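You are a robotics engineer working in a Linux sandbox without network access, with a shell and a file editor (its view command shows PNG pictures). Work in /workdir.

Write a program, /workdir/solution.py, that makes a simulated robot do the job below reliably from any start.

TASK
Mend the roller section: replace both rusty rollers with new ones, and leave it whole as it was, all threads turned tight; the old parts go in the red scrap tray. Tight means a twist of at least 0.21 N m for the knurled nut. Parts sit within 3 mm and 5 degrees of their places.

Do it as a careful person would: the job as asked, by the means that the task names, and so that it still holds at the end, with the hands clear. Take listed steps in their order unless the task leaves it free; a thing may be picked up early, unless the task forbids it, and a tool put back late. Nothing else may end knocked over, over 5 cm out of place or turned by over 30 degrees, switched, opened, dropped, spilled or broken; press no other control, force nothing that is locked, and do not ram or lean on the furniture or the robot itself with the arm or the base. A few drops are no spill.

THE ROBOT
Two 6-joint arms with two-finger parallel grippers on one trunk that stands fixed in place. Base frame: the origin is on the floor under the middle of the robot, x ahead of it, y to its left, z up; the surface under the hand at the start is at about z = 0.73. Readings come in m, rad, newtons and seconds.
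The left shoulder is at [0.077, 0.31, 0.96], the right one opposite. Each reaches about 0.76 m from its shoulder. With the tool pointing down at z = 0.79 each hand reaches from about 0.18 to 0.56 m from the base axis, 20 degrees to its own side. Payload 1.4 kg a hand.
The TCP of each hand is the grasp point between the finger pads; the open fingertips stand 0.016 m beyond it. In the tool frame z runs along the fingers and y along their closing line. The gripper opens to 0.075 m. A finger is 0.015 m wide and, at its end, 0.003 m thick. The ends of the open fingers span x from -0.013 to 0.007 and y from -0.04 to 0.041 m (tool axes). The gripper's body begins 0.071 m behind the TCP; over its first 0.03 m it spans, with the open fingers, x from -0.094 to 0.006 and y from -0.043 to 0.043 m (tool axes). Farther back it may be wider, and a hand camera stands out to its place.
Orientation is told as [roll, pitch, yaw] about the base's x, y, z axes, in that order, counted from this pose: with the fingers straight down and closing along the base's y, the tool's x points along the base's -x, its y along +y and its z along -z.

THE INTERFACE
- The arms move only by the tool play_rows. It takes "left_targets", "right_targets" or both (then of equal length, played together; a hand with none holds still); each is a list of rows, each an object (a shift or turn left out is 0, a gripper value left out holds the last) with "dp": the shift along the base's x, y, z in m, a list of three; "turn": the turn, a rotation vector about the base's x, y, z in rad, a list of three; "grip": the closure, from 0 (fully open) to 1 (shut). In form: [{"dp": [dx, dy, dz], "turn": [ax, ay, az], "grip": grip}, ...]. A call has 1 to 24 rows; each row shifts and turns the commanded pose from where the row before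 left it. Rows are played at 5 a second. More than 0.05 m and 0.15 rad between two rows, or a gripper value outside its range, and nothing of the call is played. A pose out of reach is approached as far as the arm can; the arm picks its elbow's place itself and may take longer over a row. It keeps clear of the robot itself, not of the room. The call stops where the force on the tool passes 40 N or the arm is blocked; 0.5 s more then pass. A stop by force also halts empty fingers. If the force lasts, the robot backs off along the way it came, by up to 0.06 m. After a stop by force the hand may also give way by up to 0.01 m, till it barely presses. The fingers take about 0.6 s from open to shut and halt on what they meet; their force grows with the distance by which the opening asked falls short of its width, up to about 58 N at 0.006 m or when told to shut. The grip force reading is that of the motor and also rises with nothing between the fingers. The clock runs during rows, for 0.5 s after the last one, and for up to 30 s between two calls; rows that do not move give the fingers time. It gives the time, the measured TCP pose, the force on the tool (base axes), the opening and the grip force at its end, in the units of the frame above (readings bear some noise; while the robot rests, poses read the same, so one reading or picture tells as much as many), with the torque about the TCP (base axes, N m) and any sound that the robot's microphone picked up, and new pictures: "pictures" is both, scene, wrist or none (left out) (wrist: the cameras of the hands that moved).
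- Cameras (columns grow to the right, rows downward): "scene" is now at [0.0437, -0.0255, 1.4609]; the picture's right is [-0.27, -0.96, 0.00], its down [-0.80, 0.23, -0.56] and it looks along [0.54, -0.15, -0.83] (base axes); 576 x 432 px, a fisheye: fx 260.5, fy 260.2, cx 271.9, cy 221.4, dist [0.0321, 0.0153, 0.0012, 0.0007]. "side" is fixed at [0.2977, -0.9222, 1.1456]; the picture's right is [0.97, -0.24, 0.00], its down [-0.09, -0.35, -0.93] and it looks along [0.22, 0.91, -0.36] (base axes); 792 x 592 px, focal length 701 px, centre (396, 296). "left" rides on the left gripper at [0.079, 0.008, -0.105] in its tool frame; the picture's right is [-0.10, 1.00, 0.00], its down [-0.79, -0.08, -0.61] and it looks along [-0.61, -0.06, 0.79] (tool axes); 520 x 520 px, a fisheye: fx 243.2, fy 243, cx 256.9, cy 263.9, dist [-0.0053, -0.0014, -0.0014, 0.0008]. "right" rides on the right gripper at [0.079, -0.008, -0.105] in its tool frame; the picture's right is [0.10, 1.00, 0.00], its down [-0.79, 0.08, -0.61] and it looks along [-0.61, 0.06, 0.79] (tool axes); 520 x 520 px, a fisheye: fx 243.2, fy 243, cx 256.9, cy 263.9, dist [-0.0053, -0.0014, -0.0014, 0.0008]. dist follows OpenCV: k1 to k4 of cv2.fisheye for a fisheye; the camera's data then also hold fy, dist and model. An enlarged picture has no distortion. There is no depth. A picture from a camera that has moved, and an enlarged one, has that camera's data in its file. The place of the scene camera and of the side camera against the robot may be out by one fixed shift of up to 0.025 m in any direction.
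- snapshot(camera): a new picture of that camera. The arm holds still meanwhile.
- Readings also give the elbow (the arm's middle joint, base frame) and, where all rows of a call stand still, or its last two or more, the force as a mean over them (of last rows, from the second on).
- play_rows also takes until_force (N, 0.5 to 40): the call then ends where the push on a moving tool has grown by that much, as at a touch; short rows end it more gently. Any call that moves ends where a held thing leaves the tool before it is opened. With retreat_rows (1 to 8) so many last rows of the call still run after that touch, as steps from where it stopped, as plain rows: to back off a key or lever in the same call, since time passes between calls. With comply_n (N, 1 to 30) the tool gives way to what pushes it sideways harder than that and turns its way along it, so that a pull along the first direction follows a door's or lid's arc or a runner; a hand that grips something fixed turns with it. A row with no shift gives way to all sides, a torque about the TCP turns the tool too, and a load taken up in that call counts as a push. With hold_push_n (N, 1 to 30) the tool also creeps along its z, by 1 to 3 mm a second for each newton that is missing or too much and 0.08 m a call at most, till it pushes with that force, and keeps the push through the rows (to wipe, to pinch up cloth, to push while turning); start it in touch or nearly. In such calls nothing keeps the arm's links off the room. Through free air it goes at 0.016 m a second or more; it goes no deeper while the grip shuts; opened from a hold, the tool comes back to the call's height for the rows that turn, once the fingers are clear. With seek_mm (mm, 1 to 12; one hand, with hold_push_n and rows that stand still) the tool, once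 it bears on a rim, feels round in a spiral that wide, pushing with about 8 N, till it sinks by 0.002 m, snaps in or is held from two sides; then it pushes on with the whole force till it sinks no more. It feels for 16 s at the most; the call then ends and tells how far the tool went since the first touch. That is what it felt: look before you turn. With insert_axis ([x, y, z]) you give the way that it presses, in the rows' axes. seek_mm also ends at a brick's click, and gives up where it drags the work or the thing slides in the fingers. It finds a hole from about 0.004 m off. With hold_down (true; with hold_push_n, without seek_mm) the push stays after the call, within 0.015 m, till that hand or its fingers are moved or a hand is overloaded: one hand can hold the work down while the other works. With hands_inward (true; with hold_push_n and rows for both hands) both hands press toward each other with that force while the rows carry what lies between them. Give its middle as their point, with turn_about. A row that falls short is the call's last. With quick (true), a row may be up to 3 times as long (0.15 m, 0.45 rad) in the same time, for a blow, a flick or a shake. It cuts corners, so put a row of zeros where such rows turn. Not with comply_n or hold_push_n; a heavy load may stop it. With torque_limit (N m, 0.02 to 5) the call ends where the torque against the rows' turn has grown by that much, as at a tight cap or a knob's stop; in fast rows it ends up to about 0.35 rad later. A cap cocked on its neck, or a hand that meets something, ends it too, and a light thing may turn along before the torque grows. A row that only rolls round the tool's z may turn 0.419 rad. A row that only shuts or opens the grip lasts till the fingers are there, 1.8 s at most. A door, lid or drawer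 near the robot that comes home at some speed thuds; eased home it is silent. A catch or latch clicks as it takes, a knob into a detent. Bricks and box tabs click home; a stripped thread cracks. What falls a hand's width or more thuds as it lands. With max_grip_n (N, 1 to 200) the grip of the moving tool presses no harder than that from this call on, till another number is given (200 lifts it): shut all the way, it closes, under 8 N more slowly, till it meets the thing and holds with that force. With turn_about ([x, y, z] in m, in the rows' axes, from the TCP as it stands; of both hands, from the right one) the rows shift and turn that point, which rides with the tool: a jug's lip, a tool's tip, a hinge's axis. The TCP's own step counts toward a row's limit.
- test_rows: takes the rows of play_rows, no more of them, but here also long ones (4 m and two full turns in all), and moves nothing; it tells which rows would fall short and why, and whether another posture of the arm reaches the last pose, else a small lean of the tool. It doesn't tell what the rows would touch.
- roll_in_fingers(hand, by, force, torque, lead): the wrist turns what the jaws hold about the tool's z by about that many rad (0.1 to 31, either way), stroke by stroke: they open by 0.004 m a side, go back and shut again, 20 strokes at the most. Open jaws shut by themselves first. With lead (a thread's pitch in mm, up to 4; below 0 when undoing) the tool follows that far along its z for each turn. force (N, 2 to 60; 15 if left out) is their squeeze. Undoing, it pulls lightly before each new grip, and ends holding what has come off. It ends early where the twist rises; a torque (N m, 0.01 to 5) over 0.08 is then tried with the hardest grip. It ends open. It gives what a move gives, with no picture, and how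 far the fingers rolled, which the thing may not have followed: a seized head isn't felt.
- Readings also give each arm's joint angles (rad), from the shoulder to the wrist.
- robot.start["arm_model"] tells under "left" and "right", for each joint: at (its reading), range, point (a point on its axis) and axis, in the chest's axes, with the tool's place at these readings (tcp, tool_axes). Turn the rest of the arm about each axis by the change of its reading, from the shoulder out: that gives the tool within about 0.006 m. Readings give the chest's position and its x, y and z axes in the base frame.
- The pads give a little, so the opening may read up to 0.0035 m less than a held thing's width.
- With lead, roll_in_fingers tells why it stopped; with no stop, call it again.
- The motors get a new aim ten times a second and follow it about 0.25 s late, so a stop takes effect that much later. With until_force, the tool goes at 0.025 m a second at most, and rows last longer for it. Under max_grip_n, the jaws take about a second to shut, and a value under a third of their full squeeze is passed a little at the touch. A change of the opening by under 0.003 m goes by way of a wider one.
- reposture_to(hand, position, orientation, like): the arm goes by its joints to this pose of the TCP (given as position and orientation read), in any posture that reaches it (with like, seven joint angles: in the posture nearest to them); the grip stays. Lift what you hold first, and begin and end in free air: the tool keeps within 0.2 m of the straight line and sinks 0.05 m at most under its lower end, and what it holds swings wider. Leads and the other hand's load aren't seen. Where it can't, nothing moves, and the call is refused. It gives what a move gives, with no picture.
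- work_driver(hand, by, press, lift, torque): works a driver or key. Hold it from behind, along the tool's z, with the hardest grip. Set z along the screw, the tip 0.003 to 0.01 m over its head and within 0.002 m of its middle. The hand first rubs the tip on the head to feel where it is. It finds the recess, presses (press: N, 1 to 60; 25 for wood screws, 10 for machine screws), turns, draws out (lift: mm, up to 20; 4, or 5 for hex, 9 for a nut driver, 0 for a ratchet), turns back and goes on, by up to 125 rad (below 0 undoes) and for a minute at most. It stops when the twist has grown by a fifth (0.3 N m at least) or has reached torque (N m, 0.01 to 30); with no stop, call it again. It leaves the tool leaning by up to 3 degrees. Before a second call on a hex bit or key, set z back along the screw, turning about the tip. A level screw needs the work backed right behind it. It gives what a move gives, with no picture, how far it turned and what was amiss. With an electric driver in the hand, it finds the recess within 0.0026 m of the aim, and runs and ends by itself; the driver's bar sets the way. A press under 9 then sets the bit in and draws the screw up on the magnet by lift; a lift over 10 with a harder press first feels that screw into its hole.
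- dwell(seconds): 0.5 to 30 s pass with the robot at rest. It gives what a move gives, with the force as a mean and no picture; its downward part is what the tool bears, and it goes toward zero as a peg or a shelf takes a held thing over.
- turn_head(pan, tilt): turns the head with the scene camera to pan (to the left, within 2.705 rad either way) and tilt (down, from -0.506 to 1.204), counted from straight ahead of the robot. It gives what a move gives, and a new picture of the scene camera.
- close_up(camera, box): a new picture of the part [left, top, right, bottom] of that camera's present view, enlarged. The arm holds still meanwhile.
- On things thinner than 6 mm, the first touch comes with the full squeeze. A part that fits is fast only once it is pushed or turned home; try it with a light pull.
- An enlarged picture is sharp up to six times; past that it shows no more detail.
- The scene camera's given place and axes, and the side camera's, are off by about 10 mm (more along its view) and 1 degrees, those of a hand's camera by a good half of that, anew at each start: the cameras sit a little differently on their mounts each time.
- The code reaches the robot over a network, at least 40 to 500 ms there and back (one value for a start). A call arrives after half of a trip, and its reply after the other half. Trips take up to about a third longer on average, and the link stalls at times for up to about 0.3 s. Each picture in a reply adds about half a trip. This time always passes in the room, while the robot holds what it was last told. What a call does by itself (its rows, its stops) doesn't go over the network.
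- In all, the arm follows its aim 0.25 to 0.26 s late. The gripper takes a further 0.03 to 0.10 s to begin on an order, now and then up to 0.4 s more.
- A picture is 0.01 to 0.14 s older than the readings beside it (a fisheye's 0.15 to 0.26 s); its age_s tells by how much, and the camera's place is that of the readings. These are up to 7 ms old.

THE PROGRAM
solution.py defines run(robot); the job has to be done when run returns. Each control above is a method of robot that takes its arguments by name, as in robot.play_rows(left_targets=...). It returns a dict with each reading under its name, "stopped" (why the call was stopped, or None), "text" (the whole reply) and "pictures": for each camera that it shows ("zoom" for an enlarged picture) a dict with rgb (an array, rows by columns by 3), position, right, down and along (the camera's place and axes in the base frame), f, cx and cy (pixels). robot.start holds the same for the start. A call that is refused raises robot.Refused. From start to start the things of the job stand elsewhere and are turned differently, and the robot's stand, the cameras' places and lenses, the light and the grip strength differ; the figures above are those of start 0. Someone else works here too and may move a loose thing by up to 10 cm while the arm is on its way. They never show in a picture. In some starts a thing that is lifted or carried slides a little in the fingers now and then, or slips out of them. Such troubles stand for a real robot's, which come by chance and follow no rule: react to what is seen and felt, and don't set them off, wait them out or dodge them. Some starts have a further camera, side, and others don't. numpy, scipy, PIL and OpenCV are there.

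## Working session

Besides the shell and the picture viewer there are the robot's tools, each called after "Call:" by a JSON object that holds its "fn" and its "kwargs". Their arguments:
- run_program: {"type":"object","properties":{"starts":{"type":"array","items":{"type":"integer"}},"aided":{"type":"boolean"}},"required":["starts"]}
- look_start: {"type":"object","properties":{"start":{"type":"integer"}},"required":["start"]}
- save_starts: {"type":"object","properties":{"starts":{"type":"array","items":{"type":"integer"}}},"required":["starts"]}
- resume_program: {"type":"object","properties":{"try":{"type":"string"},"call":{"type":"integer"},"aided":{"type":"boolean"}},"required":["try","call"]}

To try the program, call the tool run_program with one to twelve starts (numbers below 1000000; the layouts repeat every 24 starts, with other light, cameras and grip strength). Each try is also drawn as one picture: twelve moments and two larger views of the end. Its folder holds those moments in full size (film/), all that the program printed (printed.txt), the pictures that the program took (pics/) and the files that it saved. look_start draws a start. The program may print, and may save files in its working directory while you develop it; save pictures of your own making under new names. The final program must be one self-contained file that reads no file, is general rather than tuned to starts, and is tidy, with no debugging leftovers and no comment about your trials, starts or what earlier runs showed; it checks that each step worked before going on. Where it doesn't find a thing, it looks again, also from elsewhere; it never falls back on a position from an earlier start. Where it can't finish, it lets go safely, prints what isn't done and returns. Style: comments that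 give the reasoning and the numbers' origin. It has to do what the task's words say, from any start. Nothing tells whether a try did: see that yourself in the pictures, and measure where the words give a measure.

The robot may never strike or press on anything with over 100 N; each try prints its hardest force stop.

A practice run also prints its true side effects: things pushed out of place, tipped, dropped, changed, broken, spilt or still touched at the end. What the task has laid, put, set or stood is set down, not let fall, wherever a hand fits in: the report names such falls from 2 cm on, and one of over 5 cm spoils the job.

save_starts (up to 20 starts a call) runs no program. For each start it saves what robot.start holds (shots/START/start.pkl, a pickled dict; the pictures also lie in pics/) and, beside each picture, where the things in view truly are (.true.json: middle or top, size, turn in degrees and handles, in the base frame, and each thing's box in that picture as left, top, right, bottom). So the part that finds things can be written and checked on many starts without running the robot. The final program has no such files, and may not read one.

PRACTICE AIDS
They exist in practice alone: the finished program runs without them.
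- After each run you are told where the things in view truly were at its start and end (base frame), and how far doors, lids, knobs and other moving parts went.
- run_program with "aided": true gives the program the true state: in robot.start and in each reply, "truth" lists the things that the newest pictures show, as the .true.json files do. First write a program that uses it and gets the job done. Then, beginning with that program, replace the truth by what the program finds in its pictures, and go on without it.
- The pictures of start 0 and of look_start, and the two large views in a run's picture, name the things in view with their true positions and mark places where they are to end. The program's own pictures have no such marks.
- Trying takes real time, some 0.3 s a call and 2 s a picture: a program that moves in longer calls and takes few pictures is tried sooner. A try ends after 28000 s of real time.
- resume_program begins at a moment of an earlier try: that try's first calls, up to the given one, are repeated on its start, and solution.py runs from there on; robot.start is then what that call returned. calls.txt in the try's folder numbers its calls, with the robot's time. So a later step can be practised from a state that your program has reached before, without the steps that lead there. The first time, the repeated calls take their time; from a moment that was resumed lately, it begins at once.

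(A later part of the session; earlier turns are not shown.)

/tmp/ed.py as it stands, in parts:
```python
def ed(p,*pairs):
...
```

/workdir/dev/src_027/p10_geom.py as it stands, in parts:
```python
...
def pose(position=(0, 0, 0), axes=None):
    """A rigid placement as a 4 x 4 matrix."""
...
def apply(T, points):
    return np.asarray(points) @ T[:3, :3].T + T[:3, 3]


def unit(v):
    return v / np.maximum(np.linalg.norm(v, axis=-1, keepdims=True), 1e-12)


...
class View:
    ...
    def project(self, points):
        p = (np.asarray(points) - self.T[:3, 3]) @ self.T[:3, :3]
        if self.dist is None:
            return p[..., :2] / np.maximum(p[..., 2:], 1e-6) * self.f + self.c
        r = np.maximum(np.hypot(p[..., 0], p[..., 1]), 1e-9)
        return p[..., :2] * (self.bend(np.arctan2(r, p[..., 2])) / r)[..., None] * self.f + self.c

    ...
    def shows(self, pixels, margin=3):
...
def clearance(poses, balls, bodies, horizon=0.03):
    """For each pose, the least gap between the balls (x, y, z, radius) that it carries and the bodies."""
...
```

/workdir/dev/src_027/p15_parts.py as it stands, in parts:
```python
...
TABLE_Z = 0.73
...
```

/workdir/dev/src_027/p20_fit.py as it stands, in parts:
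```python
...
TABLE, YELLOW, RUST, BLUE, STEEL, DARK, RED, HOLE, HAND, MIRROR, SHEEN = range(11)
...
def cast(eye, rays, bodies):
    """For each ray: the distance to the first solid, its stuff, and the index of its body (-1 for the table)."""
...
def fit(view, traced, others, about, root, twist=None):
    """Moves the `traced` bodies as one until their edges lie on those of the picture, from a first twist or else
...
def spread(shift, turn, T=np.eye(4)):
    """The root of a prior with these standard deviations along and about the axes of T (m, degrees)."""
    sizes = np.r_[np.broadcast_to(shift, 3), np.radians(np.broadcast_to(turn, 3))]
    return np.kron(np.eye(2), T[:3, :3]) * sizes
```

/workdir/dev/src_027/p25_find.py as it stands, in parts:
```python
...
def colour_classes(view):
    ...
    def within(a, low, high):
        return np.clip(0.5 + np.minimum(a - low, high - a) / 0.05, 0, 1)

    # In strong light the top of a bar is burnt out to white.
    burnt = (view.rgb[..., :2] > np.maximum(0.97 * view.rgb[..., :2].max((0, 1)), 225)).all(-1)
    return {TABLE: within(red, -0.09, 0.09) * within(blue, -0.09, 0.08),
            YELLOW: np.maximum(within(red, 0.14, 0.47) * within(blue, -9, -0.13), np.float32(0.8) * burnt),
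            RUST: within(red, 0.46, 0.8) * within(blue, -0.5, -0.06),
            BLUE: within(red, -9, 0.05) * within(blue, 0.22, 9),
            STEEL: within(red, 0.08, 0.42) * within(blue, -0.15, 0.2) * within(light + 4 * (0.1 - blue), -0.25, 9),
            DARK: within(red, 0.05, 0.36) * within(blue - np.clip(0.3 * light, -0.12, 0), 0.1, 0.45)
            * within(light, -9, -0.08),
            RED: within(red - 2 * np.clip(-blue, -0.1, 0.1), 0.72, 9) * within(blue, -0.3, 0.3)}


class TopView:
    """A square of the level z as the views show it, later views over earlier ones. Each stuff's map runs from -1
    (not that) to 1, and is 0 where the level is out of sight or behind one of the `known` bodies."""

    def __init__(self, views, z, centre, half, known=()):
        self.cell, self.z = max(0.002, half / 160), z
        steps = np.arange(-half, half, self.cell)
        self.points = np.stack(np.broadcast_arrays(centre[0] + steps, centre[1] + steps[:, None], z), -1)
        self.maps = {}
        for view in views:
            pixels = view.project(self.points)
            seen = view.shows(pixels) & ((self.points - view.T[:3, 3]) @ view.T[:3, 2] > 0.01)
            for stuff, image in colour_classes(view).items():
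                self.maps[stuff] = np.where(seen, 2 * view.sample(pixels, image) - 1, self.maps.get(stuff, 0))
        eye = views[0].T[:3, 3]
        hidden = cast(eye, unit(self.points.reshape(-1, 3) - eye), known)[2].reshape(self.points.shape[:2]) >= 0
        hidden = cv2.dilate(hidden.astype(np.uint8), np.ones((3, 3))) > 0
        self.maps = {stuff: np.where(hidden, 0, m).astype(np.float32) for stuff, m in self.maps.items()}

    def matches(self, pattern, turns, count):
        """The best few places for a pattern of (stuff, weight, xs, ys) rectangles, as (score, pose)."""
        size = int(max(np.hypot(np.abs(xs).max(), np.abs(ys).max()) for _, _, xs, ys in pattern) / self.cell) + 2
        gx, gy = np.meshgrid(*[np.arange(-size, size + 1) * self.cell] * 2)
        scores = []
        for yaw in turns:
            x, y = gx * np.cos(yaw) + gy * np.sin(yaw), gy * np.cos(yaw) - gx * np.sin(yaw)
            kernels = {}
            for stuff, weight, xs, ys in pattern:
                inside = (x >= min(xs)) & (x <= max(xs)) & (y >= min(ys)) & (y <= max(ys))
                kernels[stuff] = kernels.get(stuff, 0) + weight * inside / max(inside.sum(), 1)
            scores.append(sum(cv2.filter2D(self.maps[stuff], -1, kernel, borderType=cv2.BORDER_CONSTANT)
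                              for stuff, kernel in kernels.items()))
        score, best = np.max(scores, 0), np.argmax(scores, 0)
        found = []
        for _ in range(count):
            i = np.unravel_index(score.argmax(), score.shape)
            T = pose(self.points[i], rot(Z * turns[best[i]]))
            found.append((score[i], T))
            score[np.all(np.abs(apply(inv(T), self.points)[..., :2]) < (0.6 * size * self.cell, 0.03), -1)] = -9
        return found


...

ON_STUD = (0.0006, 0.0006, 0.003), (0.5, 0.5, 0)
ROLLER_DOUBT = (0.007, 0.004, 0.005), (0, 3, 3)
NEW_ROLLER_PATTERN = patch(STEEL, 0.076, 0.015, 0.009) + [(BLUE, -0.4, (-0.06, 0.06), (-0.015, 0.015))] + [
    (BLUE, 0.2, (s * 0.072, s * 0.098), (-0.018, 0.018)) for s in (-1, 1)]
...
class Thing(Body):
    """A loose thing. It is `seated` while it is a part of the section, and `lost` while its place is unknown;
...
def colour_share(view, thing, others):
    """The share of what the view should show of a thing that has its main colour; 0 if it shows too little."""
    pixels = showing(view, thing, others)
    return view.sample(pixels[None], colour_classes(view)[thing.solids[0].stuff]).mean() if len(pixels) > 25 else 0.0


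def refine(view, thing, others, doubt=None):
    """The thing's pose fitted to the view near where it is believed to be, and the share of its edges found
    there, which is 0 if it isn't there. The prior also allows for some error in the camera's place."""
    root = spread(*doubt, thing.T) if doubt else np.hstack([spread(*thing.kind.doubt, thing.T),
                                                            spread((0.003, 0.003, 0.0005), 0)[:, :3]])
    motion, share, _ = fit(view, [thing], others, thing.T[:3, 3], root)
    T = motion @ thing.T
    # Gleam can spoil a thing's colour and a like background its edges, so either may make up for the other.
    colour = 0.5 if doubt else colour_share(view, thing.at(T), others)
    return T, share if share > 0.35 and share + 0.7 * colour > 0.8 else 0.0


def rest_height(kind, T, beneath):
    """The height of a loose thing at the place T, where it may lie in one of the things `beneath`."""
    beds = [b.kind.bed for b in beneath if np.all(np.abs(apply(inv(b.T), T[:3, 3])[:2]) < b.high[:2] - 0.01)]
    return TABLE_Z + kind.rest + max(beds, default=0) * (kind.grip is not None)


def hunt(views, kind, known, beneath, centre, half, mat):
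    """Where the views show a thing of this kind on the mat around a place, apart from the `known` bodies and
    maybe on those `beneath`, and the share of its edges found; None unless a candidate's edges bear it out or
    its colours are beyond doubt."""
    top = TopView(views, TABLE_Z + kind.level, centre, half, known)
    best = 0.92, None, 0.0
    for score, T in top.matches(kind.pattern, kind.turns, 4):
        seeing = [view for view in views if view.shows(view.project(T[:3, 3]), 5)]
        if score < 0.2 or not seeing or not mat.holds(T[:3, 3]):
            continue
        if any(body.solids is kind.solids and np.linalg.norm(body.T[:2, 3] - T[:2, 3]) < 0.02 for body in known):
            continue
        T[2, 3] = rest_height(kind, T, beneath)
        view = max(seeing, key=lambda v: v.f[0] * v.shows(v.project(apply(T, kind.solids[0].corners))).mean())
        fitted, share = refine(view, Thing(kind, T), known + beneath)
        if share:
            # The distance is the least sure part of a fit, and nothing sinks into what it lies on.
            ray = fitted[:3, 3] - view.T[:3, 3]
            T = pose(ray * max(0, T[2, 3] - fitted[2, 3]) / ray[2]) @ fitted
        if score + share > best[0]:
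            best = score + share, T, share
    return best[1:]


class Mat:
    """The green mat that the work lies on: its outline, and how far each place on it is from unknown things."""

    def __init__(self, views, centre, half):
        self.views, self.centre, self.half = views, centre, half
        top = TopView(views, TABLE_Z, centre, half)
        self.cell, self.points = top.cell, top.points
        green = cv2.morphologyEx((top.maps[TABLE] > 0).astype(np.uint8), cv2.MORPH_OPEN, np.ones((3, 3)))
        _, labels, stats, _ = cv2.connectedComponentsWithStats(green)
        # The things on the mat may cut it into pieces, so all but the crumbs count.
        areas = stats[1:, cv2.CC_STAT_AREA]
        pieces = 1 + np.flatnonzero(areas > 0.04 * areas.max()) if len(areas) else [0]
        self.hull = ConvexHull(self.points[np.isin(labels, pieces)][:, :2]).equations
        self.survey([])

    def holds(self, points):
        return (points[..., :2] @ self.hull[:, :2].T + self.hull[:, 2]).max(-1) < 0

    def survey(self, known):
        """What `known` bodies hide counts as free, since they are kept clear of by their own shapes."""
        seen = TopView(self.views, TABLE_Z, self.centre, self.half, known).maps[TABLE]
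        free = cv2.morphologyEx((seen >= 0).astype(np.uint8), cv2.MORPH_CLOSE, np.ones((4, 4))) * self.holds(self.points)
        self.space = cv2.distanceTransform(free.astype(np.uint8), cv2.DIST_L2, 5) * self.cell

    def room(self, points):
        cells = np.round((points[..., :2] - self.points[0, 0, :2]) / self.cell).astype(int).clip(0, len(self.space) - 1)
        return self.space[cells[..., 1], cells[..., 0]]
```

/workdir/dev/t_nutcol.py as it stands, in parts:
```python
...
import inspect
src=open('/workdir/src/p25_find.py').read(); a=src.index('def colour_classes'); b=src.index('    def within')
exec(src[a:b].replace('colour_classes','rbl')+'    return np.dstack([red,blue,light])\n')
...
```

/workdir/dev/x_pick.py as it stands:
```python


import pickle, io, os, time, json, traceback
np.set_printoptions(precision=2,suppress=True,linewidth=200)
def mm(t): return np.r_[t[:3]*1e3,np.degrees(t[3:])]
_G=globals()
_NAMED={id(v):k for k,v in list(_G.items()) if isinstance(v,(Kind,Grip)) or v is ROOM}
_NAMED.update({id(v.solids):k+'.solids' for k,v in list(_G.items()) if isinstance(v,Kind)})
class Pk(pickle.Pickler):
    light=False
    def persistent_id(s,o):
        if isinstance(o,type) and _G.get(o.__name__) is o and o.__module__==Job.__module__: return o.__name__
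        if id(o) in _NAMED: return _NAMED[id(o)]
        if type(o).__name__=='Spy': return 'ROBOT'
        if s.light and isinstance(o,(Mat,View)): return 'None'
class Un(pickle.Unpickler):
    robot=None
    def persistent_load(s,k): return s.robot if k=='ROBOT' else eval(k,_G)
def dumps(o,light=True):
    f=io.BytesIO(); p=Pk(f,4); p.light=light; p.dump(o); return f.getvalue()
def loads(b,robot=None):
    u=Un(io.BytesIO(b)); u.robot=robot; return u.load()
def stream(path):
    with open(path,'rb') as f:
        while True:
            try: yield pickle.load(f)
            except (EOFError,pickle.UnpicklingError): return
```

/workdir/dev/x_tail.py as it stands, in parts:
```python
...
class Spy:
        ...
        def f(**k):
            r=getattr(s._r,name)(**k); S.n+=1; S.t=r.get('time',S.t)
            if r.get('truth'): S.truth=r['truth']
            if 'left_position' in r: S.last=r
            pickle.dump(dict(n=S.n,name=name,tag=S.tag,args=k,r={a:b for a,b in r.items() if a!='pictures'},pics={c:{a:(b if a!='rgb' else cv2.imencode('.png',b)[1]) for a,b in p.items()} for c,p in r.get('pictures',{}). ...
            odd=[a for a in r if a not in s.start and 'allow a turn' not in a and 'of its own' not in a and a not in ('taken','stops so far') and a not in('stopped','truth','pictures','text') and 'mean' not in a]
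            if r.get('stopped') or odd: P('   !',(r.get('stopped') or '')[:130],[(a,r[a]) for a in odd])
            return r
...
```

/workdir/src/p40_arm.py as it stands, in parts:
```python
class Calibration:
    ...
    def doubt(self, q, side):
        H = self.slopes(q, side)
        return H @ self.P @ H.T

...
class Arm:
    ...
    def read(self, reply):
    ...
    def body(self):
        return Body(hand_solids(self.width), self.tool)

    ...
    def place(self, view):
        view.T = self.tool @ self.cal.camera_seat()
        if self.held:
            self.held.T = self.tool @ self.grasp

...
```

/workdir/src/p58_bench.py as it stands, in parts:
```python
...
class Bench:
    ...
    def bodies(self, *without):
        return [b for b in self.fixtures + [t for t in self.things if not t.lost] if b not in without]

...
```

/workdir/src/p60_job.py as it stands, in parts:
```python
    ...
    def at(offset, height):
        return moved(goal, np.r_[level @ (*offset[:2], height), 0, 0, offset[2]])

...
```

View /tmp/m.png

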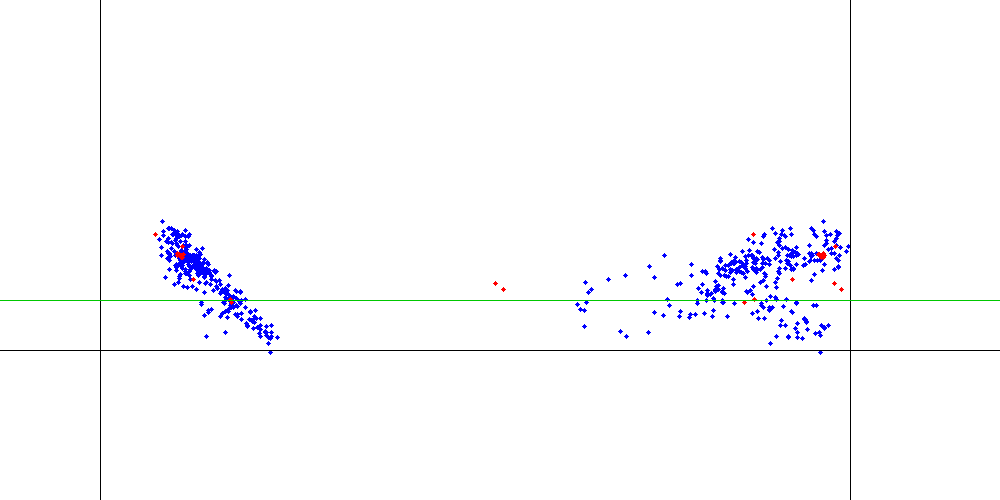

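```bash
cd /workdir && cat > /tmp/e.py <<'EOF'
exec(open('/workdir/dev/ed.py').read())
ed('src/p25_find.py',
'''            DARK: within(red, 0.05, 0.36) * within(blue - np.clip(0.3 * light, -0.12, 0), 0.1, 0.45)
            * within(light, -9, -0.08),
''','''            DARK: within(red, 0.05, 0.34) * within(red + blue, 0.21, 0.65) * within(light, -9, -0.04),
''',
'''    (not that) to 1, and is 0 where the level is out of sight or behind one of the `known` bodies."""''',
'''    (not that) to 1, and is 0 where the level is out of sight, behind one of the `known` bodies, or over one
    that may look the same."""''',
('        hidden = cast(eye, unit(self.points','\n    def matches'),
'''        depth, shown, _ = (a.reshape(self.points.shape[:2])
                           for a in cast(eye, unit(self.points.reshape(-1, 3) - eye), known))
        for stuff, image in self.maps.items():
            hidden = (depth < np.linalg.norm(self.points - eye, axis=-1)) | (np.isin(shown, (stuff, MIRROR)) & (depth < 9))
            self.maps[stuff] = np.float32(image * (cv2.dilate(np.uint8(hidden), np.ones((3, 3))) == 0))
''',
('def refine(view','\n\ndef rest_height'),
'''def refine(view, thing, others, doubt=None):
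    """The thing's pose fitted to the view near where it is believed to be, and the share of its edges found
    there, which is 0 if it isn't there. The usual prior also allows for some error in the camera's place."""
    root = spread(*doubt, thing.T) if doubt else np.hstack([spread(*thing.kind.doubt, thing.T),
                                                            spread((0.003, 0.003, 0.0005), 0)[:, :3]])
    motion, share, _ = fit(view, [thing], others, thing.T[:3, 3], root)
    T = motion @ thing.T
    # Gleam can spoil a thing's colour and a like background its edges, so either may make up for the other.
    return T, share if share > 0.35 and share + 0.7 * colour_share(view, thing.at(T), others) > 0.8 else 0.0
''',
('def hunt(views','\n\nclass Mat'),
'''def hunt(views, kind, known, beneath, centre, half, mat):
    """Where the views show a thing of this kind on the mat around a place, apart from the `known` bodies and
    maybe on those `beneath`, and the share of its edges found; None unless a candidate's edges bear it out or
    its colours are beyond doubt. A part that has slipped may also lie aslant on the rails or on the rollers."""
    best = 0.92, None, 0.0
    for lift in (0, 0.033, 0.06) if kind.grip else (0,):
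        top = TopView(views, TABLE_Z + kind.level + lift, centre, half, known)
        for score, T in top.matches(kind.pattern, kind.turns, 4):
            seeing = [view for view in views if view.shows(view.project(T[:3, 3]), 5)]
            if score < 0.2 or not seeing or not mat.holds(T[:3, 3]):
                continue
            if any(body.solids is kind.solids and np.linalg.norm(body.T[:2, 3] - T[:2, 3]) < 0.02 for body in known):
                continue
            T[2, 3] = rest_height(kind, T, beneath) + lift
            if lift and clearance(T[None], kind.grip.balls, known + beneath)[0] > 0.015:
                continue
            view = max(seeing, key=lambda v: v.f[0] * v.shows(v.project(apply(T, kind.solids[0].corners))).mean())
            fitted, share = refine(view, Thing(kind, T), known + beneath, ASLANT if lift else None)
            if share:
                # The distance is the least sure part of a fit, and nothing sinks into what it lies on.
                ray = fitted[:3, 3] - view.T[:3, 3]
                T = pose(ray * max(0, T[2, 3] - lift - fitted[2, 3]) / ray[2]) @ fitted
            if score + share > best[0] and (share > 0.55 or not lift):
                best = score + share, T, share
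        if best[2] > 0.7:
            break
    return best[1:]
''',
'''ON_STUD = (0.0006, 0.0006, 0.003), (0.5, 0.5, 0)
''','''ON_STUD = (0.0006, 0.0006, 0.003), (0.5, 0.5, 0)
ASLANT = (0.008, 0.005, 0.008), (0, 5, 3)
''')
EOF
python3 /tmp/e.py; sed -n 1,58p src/p20_fit.py | head -60; cat dev/t_survey.py
```

```text
# Typical colours of what the cameras see. Only their hue tells one edge from another, since light and exposure
# vary; "dark" things are told by brightness, and bare steel mirrors anything, so it only has to differ.
TABLE, YELLOW, RUST, BLUE, STEEL, DARK, RED, HOLE, HAND, MIRROR, SHEEN = range(11)
COLOURS = np.array([(105, 150, 135), (230, 215, 80), (150, 85, 60), (40, 80, 170), (150, 152, 152), (40, 42, 48),
                    (200, 45, 45), (60, 50, 20), (35, 35, 33), (115, 140, 130), (130, 145, 175)], float)


def edge_colour(a, b):
    """The direction in colour space of a step from stuff a to stuff b; zero where any step will do."""
    step = COLOURS[b] - COLOURS[a]
    dark = {a, b} & {DARK, HOLE, HAND}
    if dark and not {a, b} & {BLUE, RUST}:
        return unit(step)
    if {a, b} <= {TABLE, STEEL, MIRROR, SHEEN}:
        return np.zeros(3)
    return unit(step - step.mean())


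EDGE_COLOURS = np.array([[edge_colour(a, b) for b in range(len(COLOURS))] for a in range(len(COLOURS))])


def cast(eye, rays, bodies):
    """For each ray: the distance to the first solid, its stuff, and the index of its body (-1 for the table)."""
    depth = np.full(len(rays), np.inf)
    stuff = np.full(len(rays), TABLE)
    owner = np.full(len(rays), -1)
    for index, body in enumerate(bodies):
        local_eye, local_rays = apply(inv(body.T), eye), rays @ body.T[:3, :3]
        ends = (np.array([body.low - 1e-4, body.high + 1e-4])[:, None] - local_eye) / (local_rays + 1e-12)
        near = np.flatnonzero(ends.min(0).max(1) < ends.max(0).min(1))
        for solid in body.solids if len(near) else ():
            t = solid.hit(local_eye, local_rays[near])
            first = t < depth[near]
            depth[near[first]], stuff[near[first]], owner[near[first]] = t[first], solid.stuff, index
    # A glossy black top mirrors the room only when it is seen at a low angle.
    stuff[(stuff == SHEEN) & (rays[:, 2] < -0.42)] = DARK
    return depth, stuff, owner


class Outline:
    """Points on those edges of the `traced` bodies that a view should show, and how they move in the picture
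    when the bodies move by a twist about the point `about`."""

    def __init__(self, view, traced, others, about, spacing=3.5):
        eye = view.T[:3, 3]
        points, tangents = [], []
        for body in traced:
            local_eye = apply(inv(body.T), eye)
            for solid in body.solids:
                if solid.traced:
                    for p, t in solid.outline(local_eye, spacing / view.f[0]):
                        points.append(apply(body.T, p))
                        tangents.append(t @ body.T[:3, :3].T)
        points, tangents = np.vstack(points), np.vstack(tangents)
        keep = view.shows(view.project(points), 5) & ((points - eye) @ view.T[:3, 2] > 0.01)
        points, tangents = points[keep], tangents[keep]
exec(open('/workdir/dev/dw.py').read())
class R:
    def __init__(s,k):
        L=oldlog('009_start%d'%k); s.start=pickle.load(open(f'/workdir/shots/{k}/start.pkl','rb'))
        s.pics=[dict(list(e['pics'].values())[0]) for e in L['log'] if e['pics'] and e['name'] in('turn_head','close_up')]
        for p in s.pics: p['rgb']=cv2.imdecode(p['rgb'],1)
        s.i=0
    def turn_head(s,**k): s.i=1; return {'pictures':{'scene':s.pics[0]}}
    def close_up(s,**k):
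        s.i+=1
        if s.i<=4: return {'pictures':{'zoom':s.pics[s.i-1]}}
        v0=View(s.pics[0]); b=k['box']; c=v0.on_level(np.array([(b[0]+b[2])/2,(b[1]+b[3])/2]),0.76)
        return {'pictures':{'zoom':min(s.pics[1:],key=lambda p:np.linalg.norm(View(p).project(c)-288))}}
def rel(F,T): 
    A=inv(F)@T; return np.r_[A[:3,3]*1e3,np.degrees(wrap(heading(A[:3,0]),np.pi))]
if __name__=='__main__':
  for k in [4,5,6,7,10,13,14,16,18,19,20,21]:
    j=Job(R(k)); j.out=[]; t=time.time(); j.survey(); w=true_world(truth_of(k)); F=j.frame.T
    print(k,'%.1fs'%(time.time()-t),'F',mm(between(w['F'],F))[[0,1]].round(0),rel(w['F'],F)[3].round(1),'fix',mm(between(np.eye(4),j.scene_fix))[3:5].round(1),[t.kind.name[0] for t in j.things[:4]],end=' ')
    for t in j.things[8:]:
        if t.lost: print('|',t.kind.name,'LOST',end=' '); continue
        c={TRAY:[w['tray']],CRADLE:[w['cradle']],NEW_ROLLER:w['spares']}[t.kind]
        e=min([rel(F,t.T)-rel(w['F'],x) for x in c],key=lambda e:abs(e[:3]).sum()); e[3]=wrap(e[3],180)
        print('|',t.kind.name[0],e.round(0),end=' ')
    print('lf',(rel(F,j.fixtures[2].T)-(rel(w['F'],w['leaflet']) if w['leaflet'] is not None else 0)).round(0) if len(j.fixtures)>2 else None)
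```

```bash
cd /workdir; wc -l src/*; cat dev/mk.sh; cat src/p00_head* src/p10_geom* src/p20_fit*
```

```text
     7 src/p00_head.py
   236 src/p10_geom.py
    95 src/p15_parts.py
    54 src/p17_grip.py
   184 src/p20_fit.py
   219 src/p25_find.py
    57 src/p30_kin.py
   316 src/p40_arm.py
   188 src/p50_plan.py
   100 src/p55_nut.py
   262 src/p58_bench.py
   417 src/p60_job.py
  2135 total
#!/bin/bash
# mk.sh 'json cfg' [extra files] : dev build ; mk.sh final : clean build
cd /workdir; parts=$(for p in p10_geom p20_fit p15_parts p17_grip p25_find p30_kin p40_arm p50_plan p55_nut p58_bench p60_job; do echo src/$p.py; done)
if [ "$1" = final ]; then cat src/p00_head.py $parts > solution.py; else echo "${1:-{\}}" > dev/cfg.json; shift; cat $parts dev/x_pick.py dev/x_tail.py "$@" | sed -e 's/^            if height < top - margin:$/            DAB(arm, thing, aim, drift, landed, height, ledge)\n&/' > solution.py; fi
python3 -c "compile(open('solution.py').read(),'s','exec')"; date
"""Mends the roller section: nuts off, guide bars off, the rusty rollers into the scrap tray, new ones in, bars back,
nuts tight.

The arms are soft and their readings are millimetres and degrees off, so the section's fixed frame serves as the
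yardstick: each picture from a hand is matched to models of the parts, which corrects both the arm's calibration and
the parts' places. The last millimetre is found by touch. Lengths are in m, angles in rad unless said otherwise.
"""
import contextlib
import functools

import cv2
import numpy as np
from scipy.spatial import ConvexHull
from scipy.spatial.transform import Rotation

X, Y, Z = np.eye(3)
DOWN = np.diag([-1.0, 1.0, -1.0])


def rot(vector):
    return Rotation.from_rotvec(vector).as_matrix()


def rotvec(matrix):
    return Rotation.from_matrix(matrix).as_rotvec()


def pose(position=(0, 0, 0), axes=None):
    """A rigid placement as a 4 x 4 matrix."""
    T = np.eye(4)
    T[:3, 3] = position
    if axes is not None:
        T[:3, :3] = axes
    return T


def turned(vector):
    return pose(axes=rot(vector))


def inv(T):
    return pose(-T[:3, :3].T @ T[:3, 3], T[:3, :3].T)


def apply(T, points):
    return np.asarray(points) @ T[:3, :3].T + T[:3, 3]


def unit(v):
    return v / np.maximum(np.linalg.norm(v, axis=-1, keepdims=True), 1e-12)


def moved(T, twist, about=None):
    """T shifted by twist[:3] and turned by twist[3:] about a point (its own origin if none is given)."""
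    about = T[:3, 3] if about is None else np.asarray(about)
    R = rot(twist[3:])
    return pose(about + twist[:3] + R @ (T[:3, 3] - about), R @ T[:3, :3])


def between(A, B):
    """The twist that takes A to B."""
    return np.r_[B[:3, 3] - A[:3, 3], rotvec(B[:3, :3] @ A[:3, :3].T)]


def wrap(angle, period=2 * np.pi):
    return (angle + period / 2) % period - period / 2


def heading(v):
    return np.arctan2(v[1], v[0])


def tool_axes(yaw, lean=0.0):
    """The tool pointing down, leant so that its tip is ahead of the wrist, then turned about the vertical."""
    return rot(Z * yaw) @ rot(-Y * lean) @ DOWN


class View:
    """A picture with its lens. T places the camera in the base frame."""

    def __init__(self, picture):
        self.rgb = np.asarray(picture["rgb"], np.float32)
        axes = np.column_stack([picture[k] for k in ("right", "down", "along")])
        self.T = pose(picture["position"], Rotation.from_matrix(axes).as_matrix())
        self.f = np.array([picture["f"], picture.get("fy", picture["f"])], float)
        self.c = np.array([picture["cx"], picture["cy"]], float)
        self.dist = np.asarray(picture["dist"], float) if picture.get("model") == "fisheye" else None

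    def bend(self, angle):
        a2 = angle * angle
        k = self.dist
        return angle * (1 + a2 * (k[0] + a2 * (k[1] + a2 * (k[2] + a2 * k[3]))))

    def project(self, points):
        p = (np.asarray(points) - self.T[:3, 3]) @ self.T[:3, :3]
        if self.dist is None:
            return p[..., :2] / np.maximum(p[..., 2:], 1e-6) * self.f + self.c
        r = np.maximum(np.hypot(p[..., 0], p[..., 1]), 1e-9)
        return p[..., :2] * (self.bend(np.arctan2(r, p[..., 2])) / r)[..., None] * self.f + self.c

    def rays(self, pixels):
        m = (np.asarray(pixels, float) - self.c) / self.f
        if self.dist is None:
            return unit(np.concatenate([m, np.ones_like(m[..., :1])], -1)) @ self.T[:3, :3].T
        r = np.maximum(np.linalg.norm(m, axis=-1, keepdims=True), 1e-9)
        angle = r.copy()
        for _ in range(6):
            angle *= r / self.bend(angle)
        return np.concatenate([m / r * np.sin(angle), np.cos(angle)], -1) @ self.T[:3, :3].T

    def on_level(self, pixels, z):
        d = self.rays(pixels)
        return self.T[:3, 3] + d * ((z - self.T[2, 3]) / d[..., 2:])

    def shows(self, pixels, margin=3):
        h, w = self.rgb.shape[:2]
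        u, v = pixels[..., 0], pixels[..., 1]
        inside = (u > margin) & (u < w - 1 - margin) & (v > margin) & (v < h - 1 - margin)
        if self.dist is not None:
            # The picture's round border lies about half its width from the centre.
            inside &= np.linalg.norm(pixels - self.c, axis=-1) < 0.505 * w - margin
        return inside

    def sample(self, pixels, image=None):
        """Colours at an n x m x 2 array of places."""
        return cv2.remap(self.rgb if image is None else image, pixels.astype(np.float32), None, cv2.INTER_LINEAR,
                         borderMode=cv2.BORDER_REPLICATE)


class Block:
    """A convex solid, given by its corners."""

    def __init__(self, corners, stuff, traced=True):
        self.corners = np.asarray(corners, float)
        self.stuff, self.traced = stuff, traced
        planes = ConvexHull(self.corners).equations
        self.planes = planes[np.unique(planes.round(5), axis=0, return_index=True)[1]]
        on = np.abs(self.corners @ self.planes[:, :3].T + self.planes[:, 3]) < 1e-6
        self.edges = [(i, j, on[i] & on[j]) for i in range(len(on)) for j in range(i) if (on[i] & on[j]).sum() > 1]

    def hit(self, eye, rays):
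        height = self.planes[:, :3] @ eye + self.planes[:, 3]
        slope = rays @ self.planes[:, :3].T
        t = -height / np.where(np.abs(slope) < 1e-12, 1e-12, slope)
        enter = np.where(slope < 0, t, -np.inf).max(1)
        leave = np.where(slope < 0, np.inf, t).min(1)
        return np.where((enter < leave) & (enter > 0), enter, np.inf)

    def distance(self, points):
        """Never more than the true distance, and below zero inside."""
        return (points @ self.planes[:, :3].T + self.planes[:, 3]).max(1)

    def outline(self, eye, pitch):
        """Pieces of the edges that face the eye, as (points, tangents), one point for each `pitch` radians."""
        facing = self.planes[:, :3] @ eye + self.planes[:, 3] > 0
        return [stretch(self.corners[i], self.corners[j], eye, pitch) for i, j, faces in self.edges
                if (faces & facing).any()]


class Drum:
    """A round solid from a to b."""

    def __init__(self, a, b, radius, stuff, traced=True):
        self.a, self.b, self.radius = np.asarray(a, float), np.asarray(b, float), radius
        self.stuff, self.traced = stuff, traced
        self.length = np.linalg.norm(self.b - self.a)
        self.axis = (self.b - self.a) / self.length
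        self.corners = np.array([end + side * radius * np.sqrt(1 - self.axis ** 2)
                                 for end in (self.a, self.b) for side in (-1, 1)])

    def distance(self, points):
        along = (points - self.a) @ self.axis
        across = np.linalg.norm(points - self.a - along[:, None] * self.axis, axis=1) - self.radius
        beyond = np.abs(along - self.length / 2) - self.length / 2
        return np.where((across > 0) & (beyond > 0), np.hypot(across, beyond), np.maximum(across, beyond))

    def hit(self, eye, rays):
        e = eye - self.a
        e_along, r_along = e @ self.axis, rays @ self.axis
        e_across, r_across = e - e_along * self.axis, rays - r_along[:, None] * self.axis
        a = np.maximum((r_across ** 2).sum(1), 1e-12)
        b = r_across @ e_across
        square = b * b - a * (e_across @ e_across - self.radius ** 2)
        root = np.sqrt(np.maximum(square, 0))
        r_along = np.where(np.abs(r_along) < 1e-12, 1e-12, r_along)
        t0, t1 = -e_along / r_along, (self.length - e_along) / r_along
        enter = np.maximum((-b - root) / a, np.minimum(t0, t1))
        leave = np.minimum((-b + root) / a, np.maximum(t0, t1))
        return np.where((square > 0) & (enter < leave) & (enter > 0), enter, np.inf)

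    def outline(self, eye, pitch):
        e = eye - self.a
        across = e - (e @ self.axis) * self.axis
        e1 = unit(across + 1e-9)
        e2 = np.cross(self.axis, e1)
        pieces = []
        for end in (self.a, self.b):
            count = int(np.clip(2 * np.pi * self.radius / np.linalg.norm(eye - end) / pitch, 12, 160))
            angle = (np.arange(count)[:, None] + 0.5) * 2 * np.pi / count
            pieces.append((end + self.radius * (np.cos(angle) * e1 + np.sin(angle) * e2),
                           np.cos(angle) * e2 - np.sin(angle) * e1))
        cos = self.radius / max(np.linalg.norm(across), 1e-9)
        if cos < 1 and self.length > 0.001:
            for side in (-1, 1):
                out = self.radius * (cos * e1 + side * np.sqrt(1 - cos * cos) * e2)
                pieces.append(stretch(self.a + out, self.b + out, eye, pitch))
        return pieces


def stretch(a, b, eye, pitch):
    angle = np.arccos(np.clip(unit(a - eye) @ unit(b - eye), -1, 1))
    count = max(1, int(angle / pitch))
    share = (np.arange(count)[:, None] + 0.5) / count
    return a + share * (b - a), np.tile(unit(b - a), (count, 1))


def box(xs, ys, zs, stuff, traced=True):
    return Block([(x, y, z) for x in xs for y in ys for z in zs], stuff, traced)


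class Body:
    """Solids that move as one; T places them in the base frame."""

    def __init__(self, solids, T):
        self.solids, self.T = solids, T
        corners = np.vstack([solid.corners for solid in solids])
        self.low, self.high = corners.min(0), corners.max(0)

    def at(self, T):
        return Body(self.solids, T)


def clearance(poses, balls, bodies, horizon=0.03):
    """For each pose, the least gap between the balls (x, y, z, radius) that it carries and the bodies."""
    points = (np.einsum("nij,bj->nbi", poses[:, :3, :3], balls[:, :3]) + poses[:, None, :3, 3]).reshape(-1, 3)
    radii = np.tile(balls[:, 3], len(poses))
    gaps = np.full(len(points), horizon)
    for body in bodies:
        local = apply(inv(body.T), points)
        near = np.flatnonzero(np.maximum(body.low - local, local - body.high).max(1) < radii + horizon)
        for solid in body.solids if len(near) else ():
            gaps[near] = np.minimum(gaps[near], solid.distance(local[near]) - radii[near])
    return gaps.reshape(len(poses), len(balls)).min(1)


# Typical colours of what the cameras see. Only their hue tells one edge from another, since light and exposure
# vary; "dark" things are told by brightness, and bare steel mirrors anything, so it only has to differ.
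TABLE, YELLOW, RUST, BLUE, STEEL, DARK, RED, HOLE, HAND, MIRROR, SHEEN = range(11)
COLOURS = np.array([(105, 150, 135), (230, 215, 80), (150, 85, 60), (40, 80, 170), (150, 152, 152), (40, 42, 48),
                    (200, 45, 45), (60, 50, 20), (35, 35, 33), (115, 140, 130), (130, 145, 175)], float)


def edge_colour(a, b):
    """The direction in colour space of a step from stuff a to stuff b; zero where any step will do."""
    step = COLOURS[b] - COLOURS[a]
    dark = {a, b} & {DARK, HOLE, HAND}
    if dark and not {a, b} & {BLUE, RUST}:
        return unit(step)
    if {a, b} <= {TABLE, STEEL, MIRROR, SHEEN}:
        return np.zeros(3)
    return unit(step - step.mean())


EDGE_COLOURS = np.array([[edge_colour(a, b) for b in range(len(COLOURS))] for a in range(len(COLOURS))])


def cast(eye, rays, bodies):
    """For each ray: the distance to the first solid, its stuff, and the index of its body (-1 for the table)."""
    depth = np.full(len(rays), np.inf)
    stuff = np.full(len(rays), TABLE)
    owner = np.full(len(rays), -1)
    for index, body in enumerate(bodies):
        local_eye, local_rays = apply(inv(body.T), eye), rays @ body.T[:3, :3]
        ends = (np.array([body.low - 1e-4, body.high + 1e-4])[:, None] - local_eye) / (local_rays + 1e-12)
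        near = np.flatnonzero(ends.min(0).max(1) < ends.max(0).min(1))
        for solid in body.solids if len(near) else ():
            t = solid.hit(local_eye, local_rays[near])
            first = t < depth[near]
            depth[near[first]], stuff[near[first]], owner[near[first]] = t[first], solid.stuff, index
    # A glossy black top mirrors the room only when it is seen at a low angle.
    stuff[(stuff == SHEEN) & (rays[:, 2] < -0.42)] = DARK
    return depth, stuff, owner


class Outline:
    """Points on those edges of the `traced` bodies that a view should show, and how they move in the picture
    when the bodies move by a twist about the point `about`."""

    def __init__(self, view, traced, others, about, spacing=3.5):
        eye = view.T[:3, 3]
        points, tangents = [], []
        for body in traced:
            local_eye = apply(inv(body.T), eye)
            for solid in body.solids:
                if solid.traced:
                    for p, t in solid.outline(local_eye, spacing / view.f[0]):
                        points.append(apply(body.T, p))
                        tangents.append(t @ body.T[:3, :3].T)
        points, tangents = np.vstack(points), np.vstack(tangents)
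        keep = view.shows(view.project(points), 5) & ((points - eye) @ view.T[:3, 2] > 0.01)
        points, tangents = points[keep], tangents[keep]
        pixels = view.project(points)
        along = unit(view.project(points + 1e-5 * tangents) - pixels)
        normals = np.column_stack([-along[:, 1], along[:, 0]])
        n = len(points)
        rays = np.vstack([unit(points - eye), view.rays(pixels - 1.5 * normals), view.rays(pixels + 1.5 * normals)])
        depth, stuff, owner = cast(eye, rays, list(traced) + list(others))
        reach = np.linalg.norm(points - eye, axis=1)
        before, after = stuff[n:2 * n], stuff[2 * n:]
        keep = depth[:n] > reach - 0.0006
        for side in (slice(n, 2 * n), slice(2 * n, None)):
            keep &= (owner[side] < len(traced)) | (depth[side] > reach - 0.002)
        # Within one stuff only a step in depth on bright steel gives an edge that can be counted on.
        gap = np.abs(np.minimum(depth[n:2 * n], 9) - np.minimum(depth[2 * n:], 9))
        keep &= (before != after) | ((before == STEEL) & (gap > 0.008))
        keep &= ~(np.isin(before, (DARK, HAND)) & np.isin(after, (DARK, HAND)))
        self.points, self.pixels, self.normals = points[keep], pixels[keep], normals[keep]
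        self.stuffs = np.column_stack([before, after])[keep]
        self.colours = EDGE_COLOURS[before[keep], after[keep]]
        self.free = ~self.colours.any(1)
        steps = [np.broadcast_to(a, self.points.shape) for a in (X, Y, Z)]
        steps += [np.cross(a, self.points - about) for a in (X, Y, Z)]
        self.flow = np.stack([(view.project(self.points + 1e-5 * s) - self.pixels) / 1e-5 for s in steps], -1)
        self.slopes = np.einsum("ni,nik->nk", self.normals, self.flow)
        # Edges of a known colour are the surer ones. And since the sides of a long thing fit even if it has slid
        # along itself, the few edges that run across it count up to as much as all the rest.
        across = (self.slopes[:, :3] @ traced[0].T[:3, 0]) ** 2
        across = np.minimum(across * len(across) / (across.sum() + 1e-9), 8)
        self.counts = np.where(self.free, 0.4, 1) * (1 + across)

    def __len__(self):
        return len(self.points)

    def strength(self, gradient):
        """How much a colour gradient (n x m x 3) looks like the edge expected at each point."""
        size = np.linalg.norm(gradient, axis=-1)
        agree = np.einsum("nmc,nc->nm", gradient, self.colours)
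        return np.where(self.free[:, None], 0.5 * size, np.maximum(agree, 0)), size


def search(view, outline, root, rng):
    """The best of many twists drawn from a prior (`root` is a square root of its covariance). The picture is
    blurred at first and sharpened as the draws close in on the best ones."""
    pick = np.linspace(0, len(outline) - 1, min(len(outline), 260)).astype(int)
    pixels, normals, flow = outline.pixels[pick], outline.normals[pick], outline.flow[pick] @ root
    colours, free = outline.colours[pick], outline.free[pick]
    spread = np.sqrt((flow ** 2).sum((1, 2)).mean())
    draws = rng.normal(size=(1500, root.shape[1]))
    draws[0] = 0
    blur = np.clip(spread / 4, 1.0, 6.0)
    width = 1.0
    for _ in range(5):
        image = cv2.GaussianBlur(view.rgb, (0, 0), blur)
        places = pixels[:, None] + np.einsum("nik,hk->nhi", flow, draws)
        offset = (blur + 0.5) * normals[:, None]
        step = view.sample(places + offset, image) - view.sample(places - offset, image)
        value = np.where(free[:, None], 0.3 * np.linalg.norm(step, axis=-1), np.einsum("nhc,nc->nh", step, colours))
        score = np.average(np.tanh(value / 35), 0, outline.counts[pick]) - 0.004 * (draws ** 2).sum(1)
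        best = draws[np.argsort(-score)[:20]]
        width *= 0.5
        draws = np.vstack([best, best[rng.integers(0, 20, 500)] + width * rng.normal(size=(500, root.shape[1]))])
        blur = max(1.0, 0.65 * blur)
    return root @ best[0]


def match(view, outline, reach):
    """Offsets along the normals to the nearest good edges, their weights (zero where there is none), and how much
    brighter their near sides are than their far sides."""
    offsets = np.arange(-reach - 1.5, reach + 1.6, 0.5)
    along = np.column_stack([outline.normals[:, 1], -outline.normals[:, 0]])
    line = outline.pixels[:, None] + offsets[None, :, None] * outline.normals[:, None]
    profile = sum(view.sample(line + side * along[:, None]) for side in (-1, 0, 1)) / 3
    strength, size = outline.strength((profile[:, 4:] - profile[:, :-4]) / 2)
    offsets = offsets[2:-2]
    peak = (size[:, 1:-1] >= size[:, :-2]) & (size[:, 1:-1] > size[:, 2:])
    merit = peak * np.tanh(strength[:, 1:-1] / 12) * np.exp(-0.5 * (offsets[1:-1] / (0.7 * reach)) ** 2)
    k = merit.argmax(1) + 1
    rows = np.arange(len(k))
    low, mid, high = size[rows, k - 1], size[rows, k], size[rows, k + 1]
    found = offsets[k] + 0.25 * (low - high) / np.minimum(low - 2 * mid + high, -1e-6)
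    weight = np.tanh(strength[rows, k] / 12) * (merit.max(1) > 0.12)
    sides = np.array([profile[rows, k + 2 + np.clip(side, -k - 2, len(offsets) + 1 - k)] for side in (-5, 5)])
    light = np.log(sides @ (0.3, 0.6, 0.1) + 10) + 0.5 * np.clip((np.median(sides, -1) - 215) / 30, 0, 1)
    return np.where(weight > 0, found, 0), weight, light[0] - light[1]


def fit(view, traced, others, about, root, twist=None):
    """Moves the `traced` bodies as one until their edges lie on those of the picture, from a first twist or else
    from a search. Returns the motion, the share of the expected edges that were found there, and the information
    that the picture gave on the twist. The bodies themselves are left as they were."""

    def outline_at(twist):
        motion = moved(np.eye(4), twist, about)
        return Outline(view, [b.at(motion @ b.T) for b in traced], others, about + twist[:3])

    lost = np.eye(4), 0.0, np.zeros((6, 6))
    if twist is None:
        outline = outline_at(np.zeros(6))
        if len(outline) < 12:
            return lost
        twist = search(view, outline, root, np.random.default_rng(0))
    state = np.r_[np.linalg.lstsq(root, twist, rcond=None)[0], 0]
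    for reach in (5, 3, 2.5, 2):
        outline = outline_at(twist)
        if len(outline) < 12:
            return lost
        found, weight, glare = match(view, outline, reach)
        # Bright areas bleed into dark ones, by 0.1 to 0.4 pixels for each unit of glare. Left out, that would make
        # a bright thing seem nearer than it is, so it is fitted as well.
        found -= (0.25 + 0.15 * state[-1]) * glare
        slopes, A = (np.column_stack([part, 0.15 * glare]) for part in (outline.slopes, outline.slopes @ root))
        step = np.zeros(len(state))
        for scale in (reach / 2, reach / 3, reach / 4, reach / 5):
            # Neighbouring points err alike, so each counts as if it were good to 1.5 pixels only.
            w = weight / (1 + ((found - A @ step) / scale) ** 2) ** 2 / 1.5 ** 2
            step = np.linalg.solve((A.T * w) @ A + np.eye(len(state)), (A.T * w) @ found - state)
        state = state + step
        twist = root @ state[:-1]
    share = np.average((weight > 0.25) & (np.abs(found - A @ step) < 1.0), weights=outline.counts)
    both = (slopes.T * w) @ slopes
    return moved(np.eye(4), twist, about), share, both[:6, :6] - np.outer(both[6, :6], both[6, :6]) / (both[6, 6] + 1)


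def spread(shift, turn, T=np.eye(4)):
    """The root of a prior with these standard deviations along and about the axes of T (m, degrees)."""
    sizes = np.r_[np.broadcast_to(shift, 3), np.radians(np.broadcast_to(turn, 3))]
    return np.kron(np.eye(2), T[:3, :3]) * sizes
```

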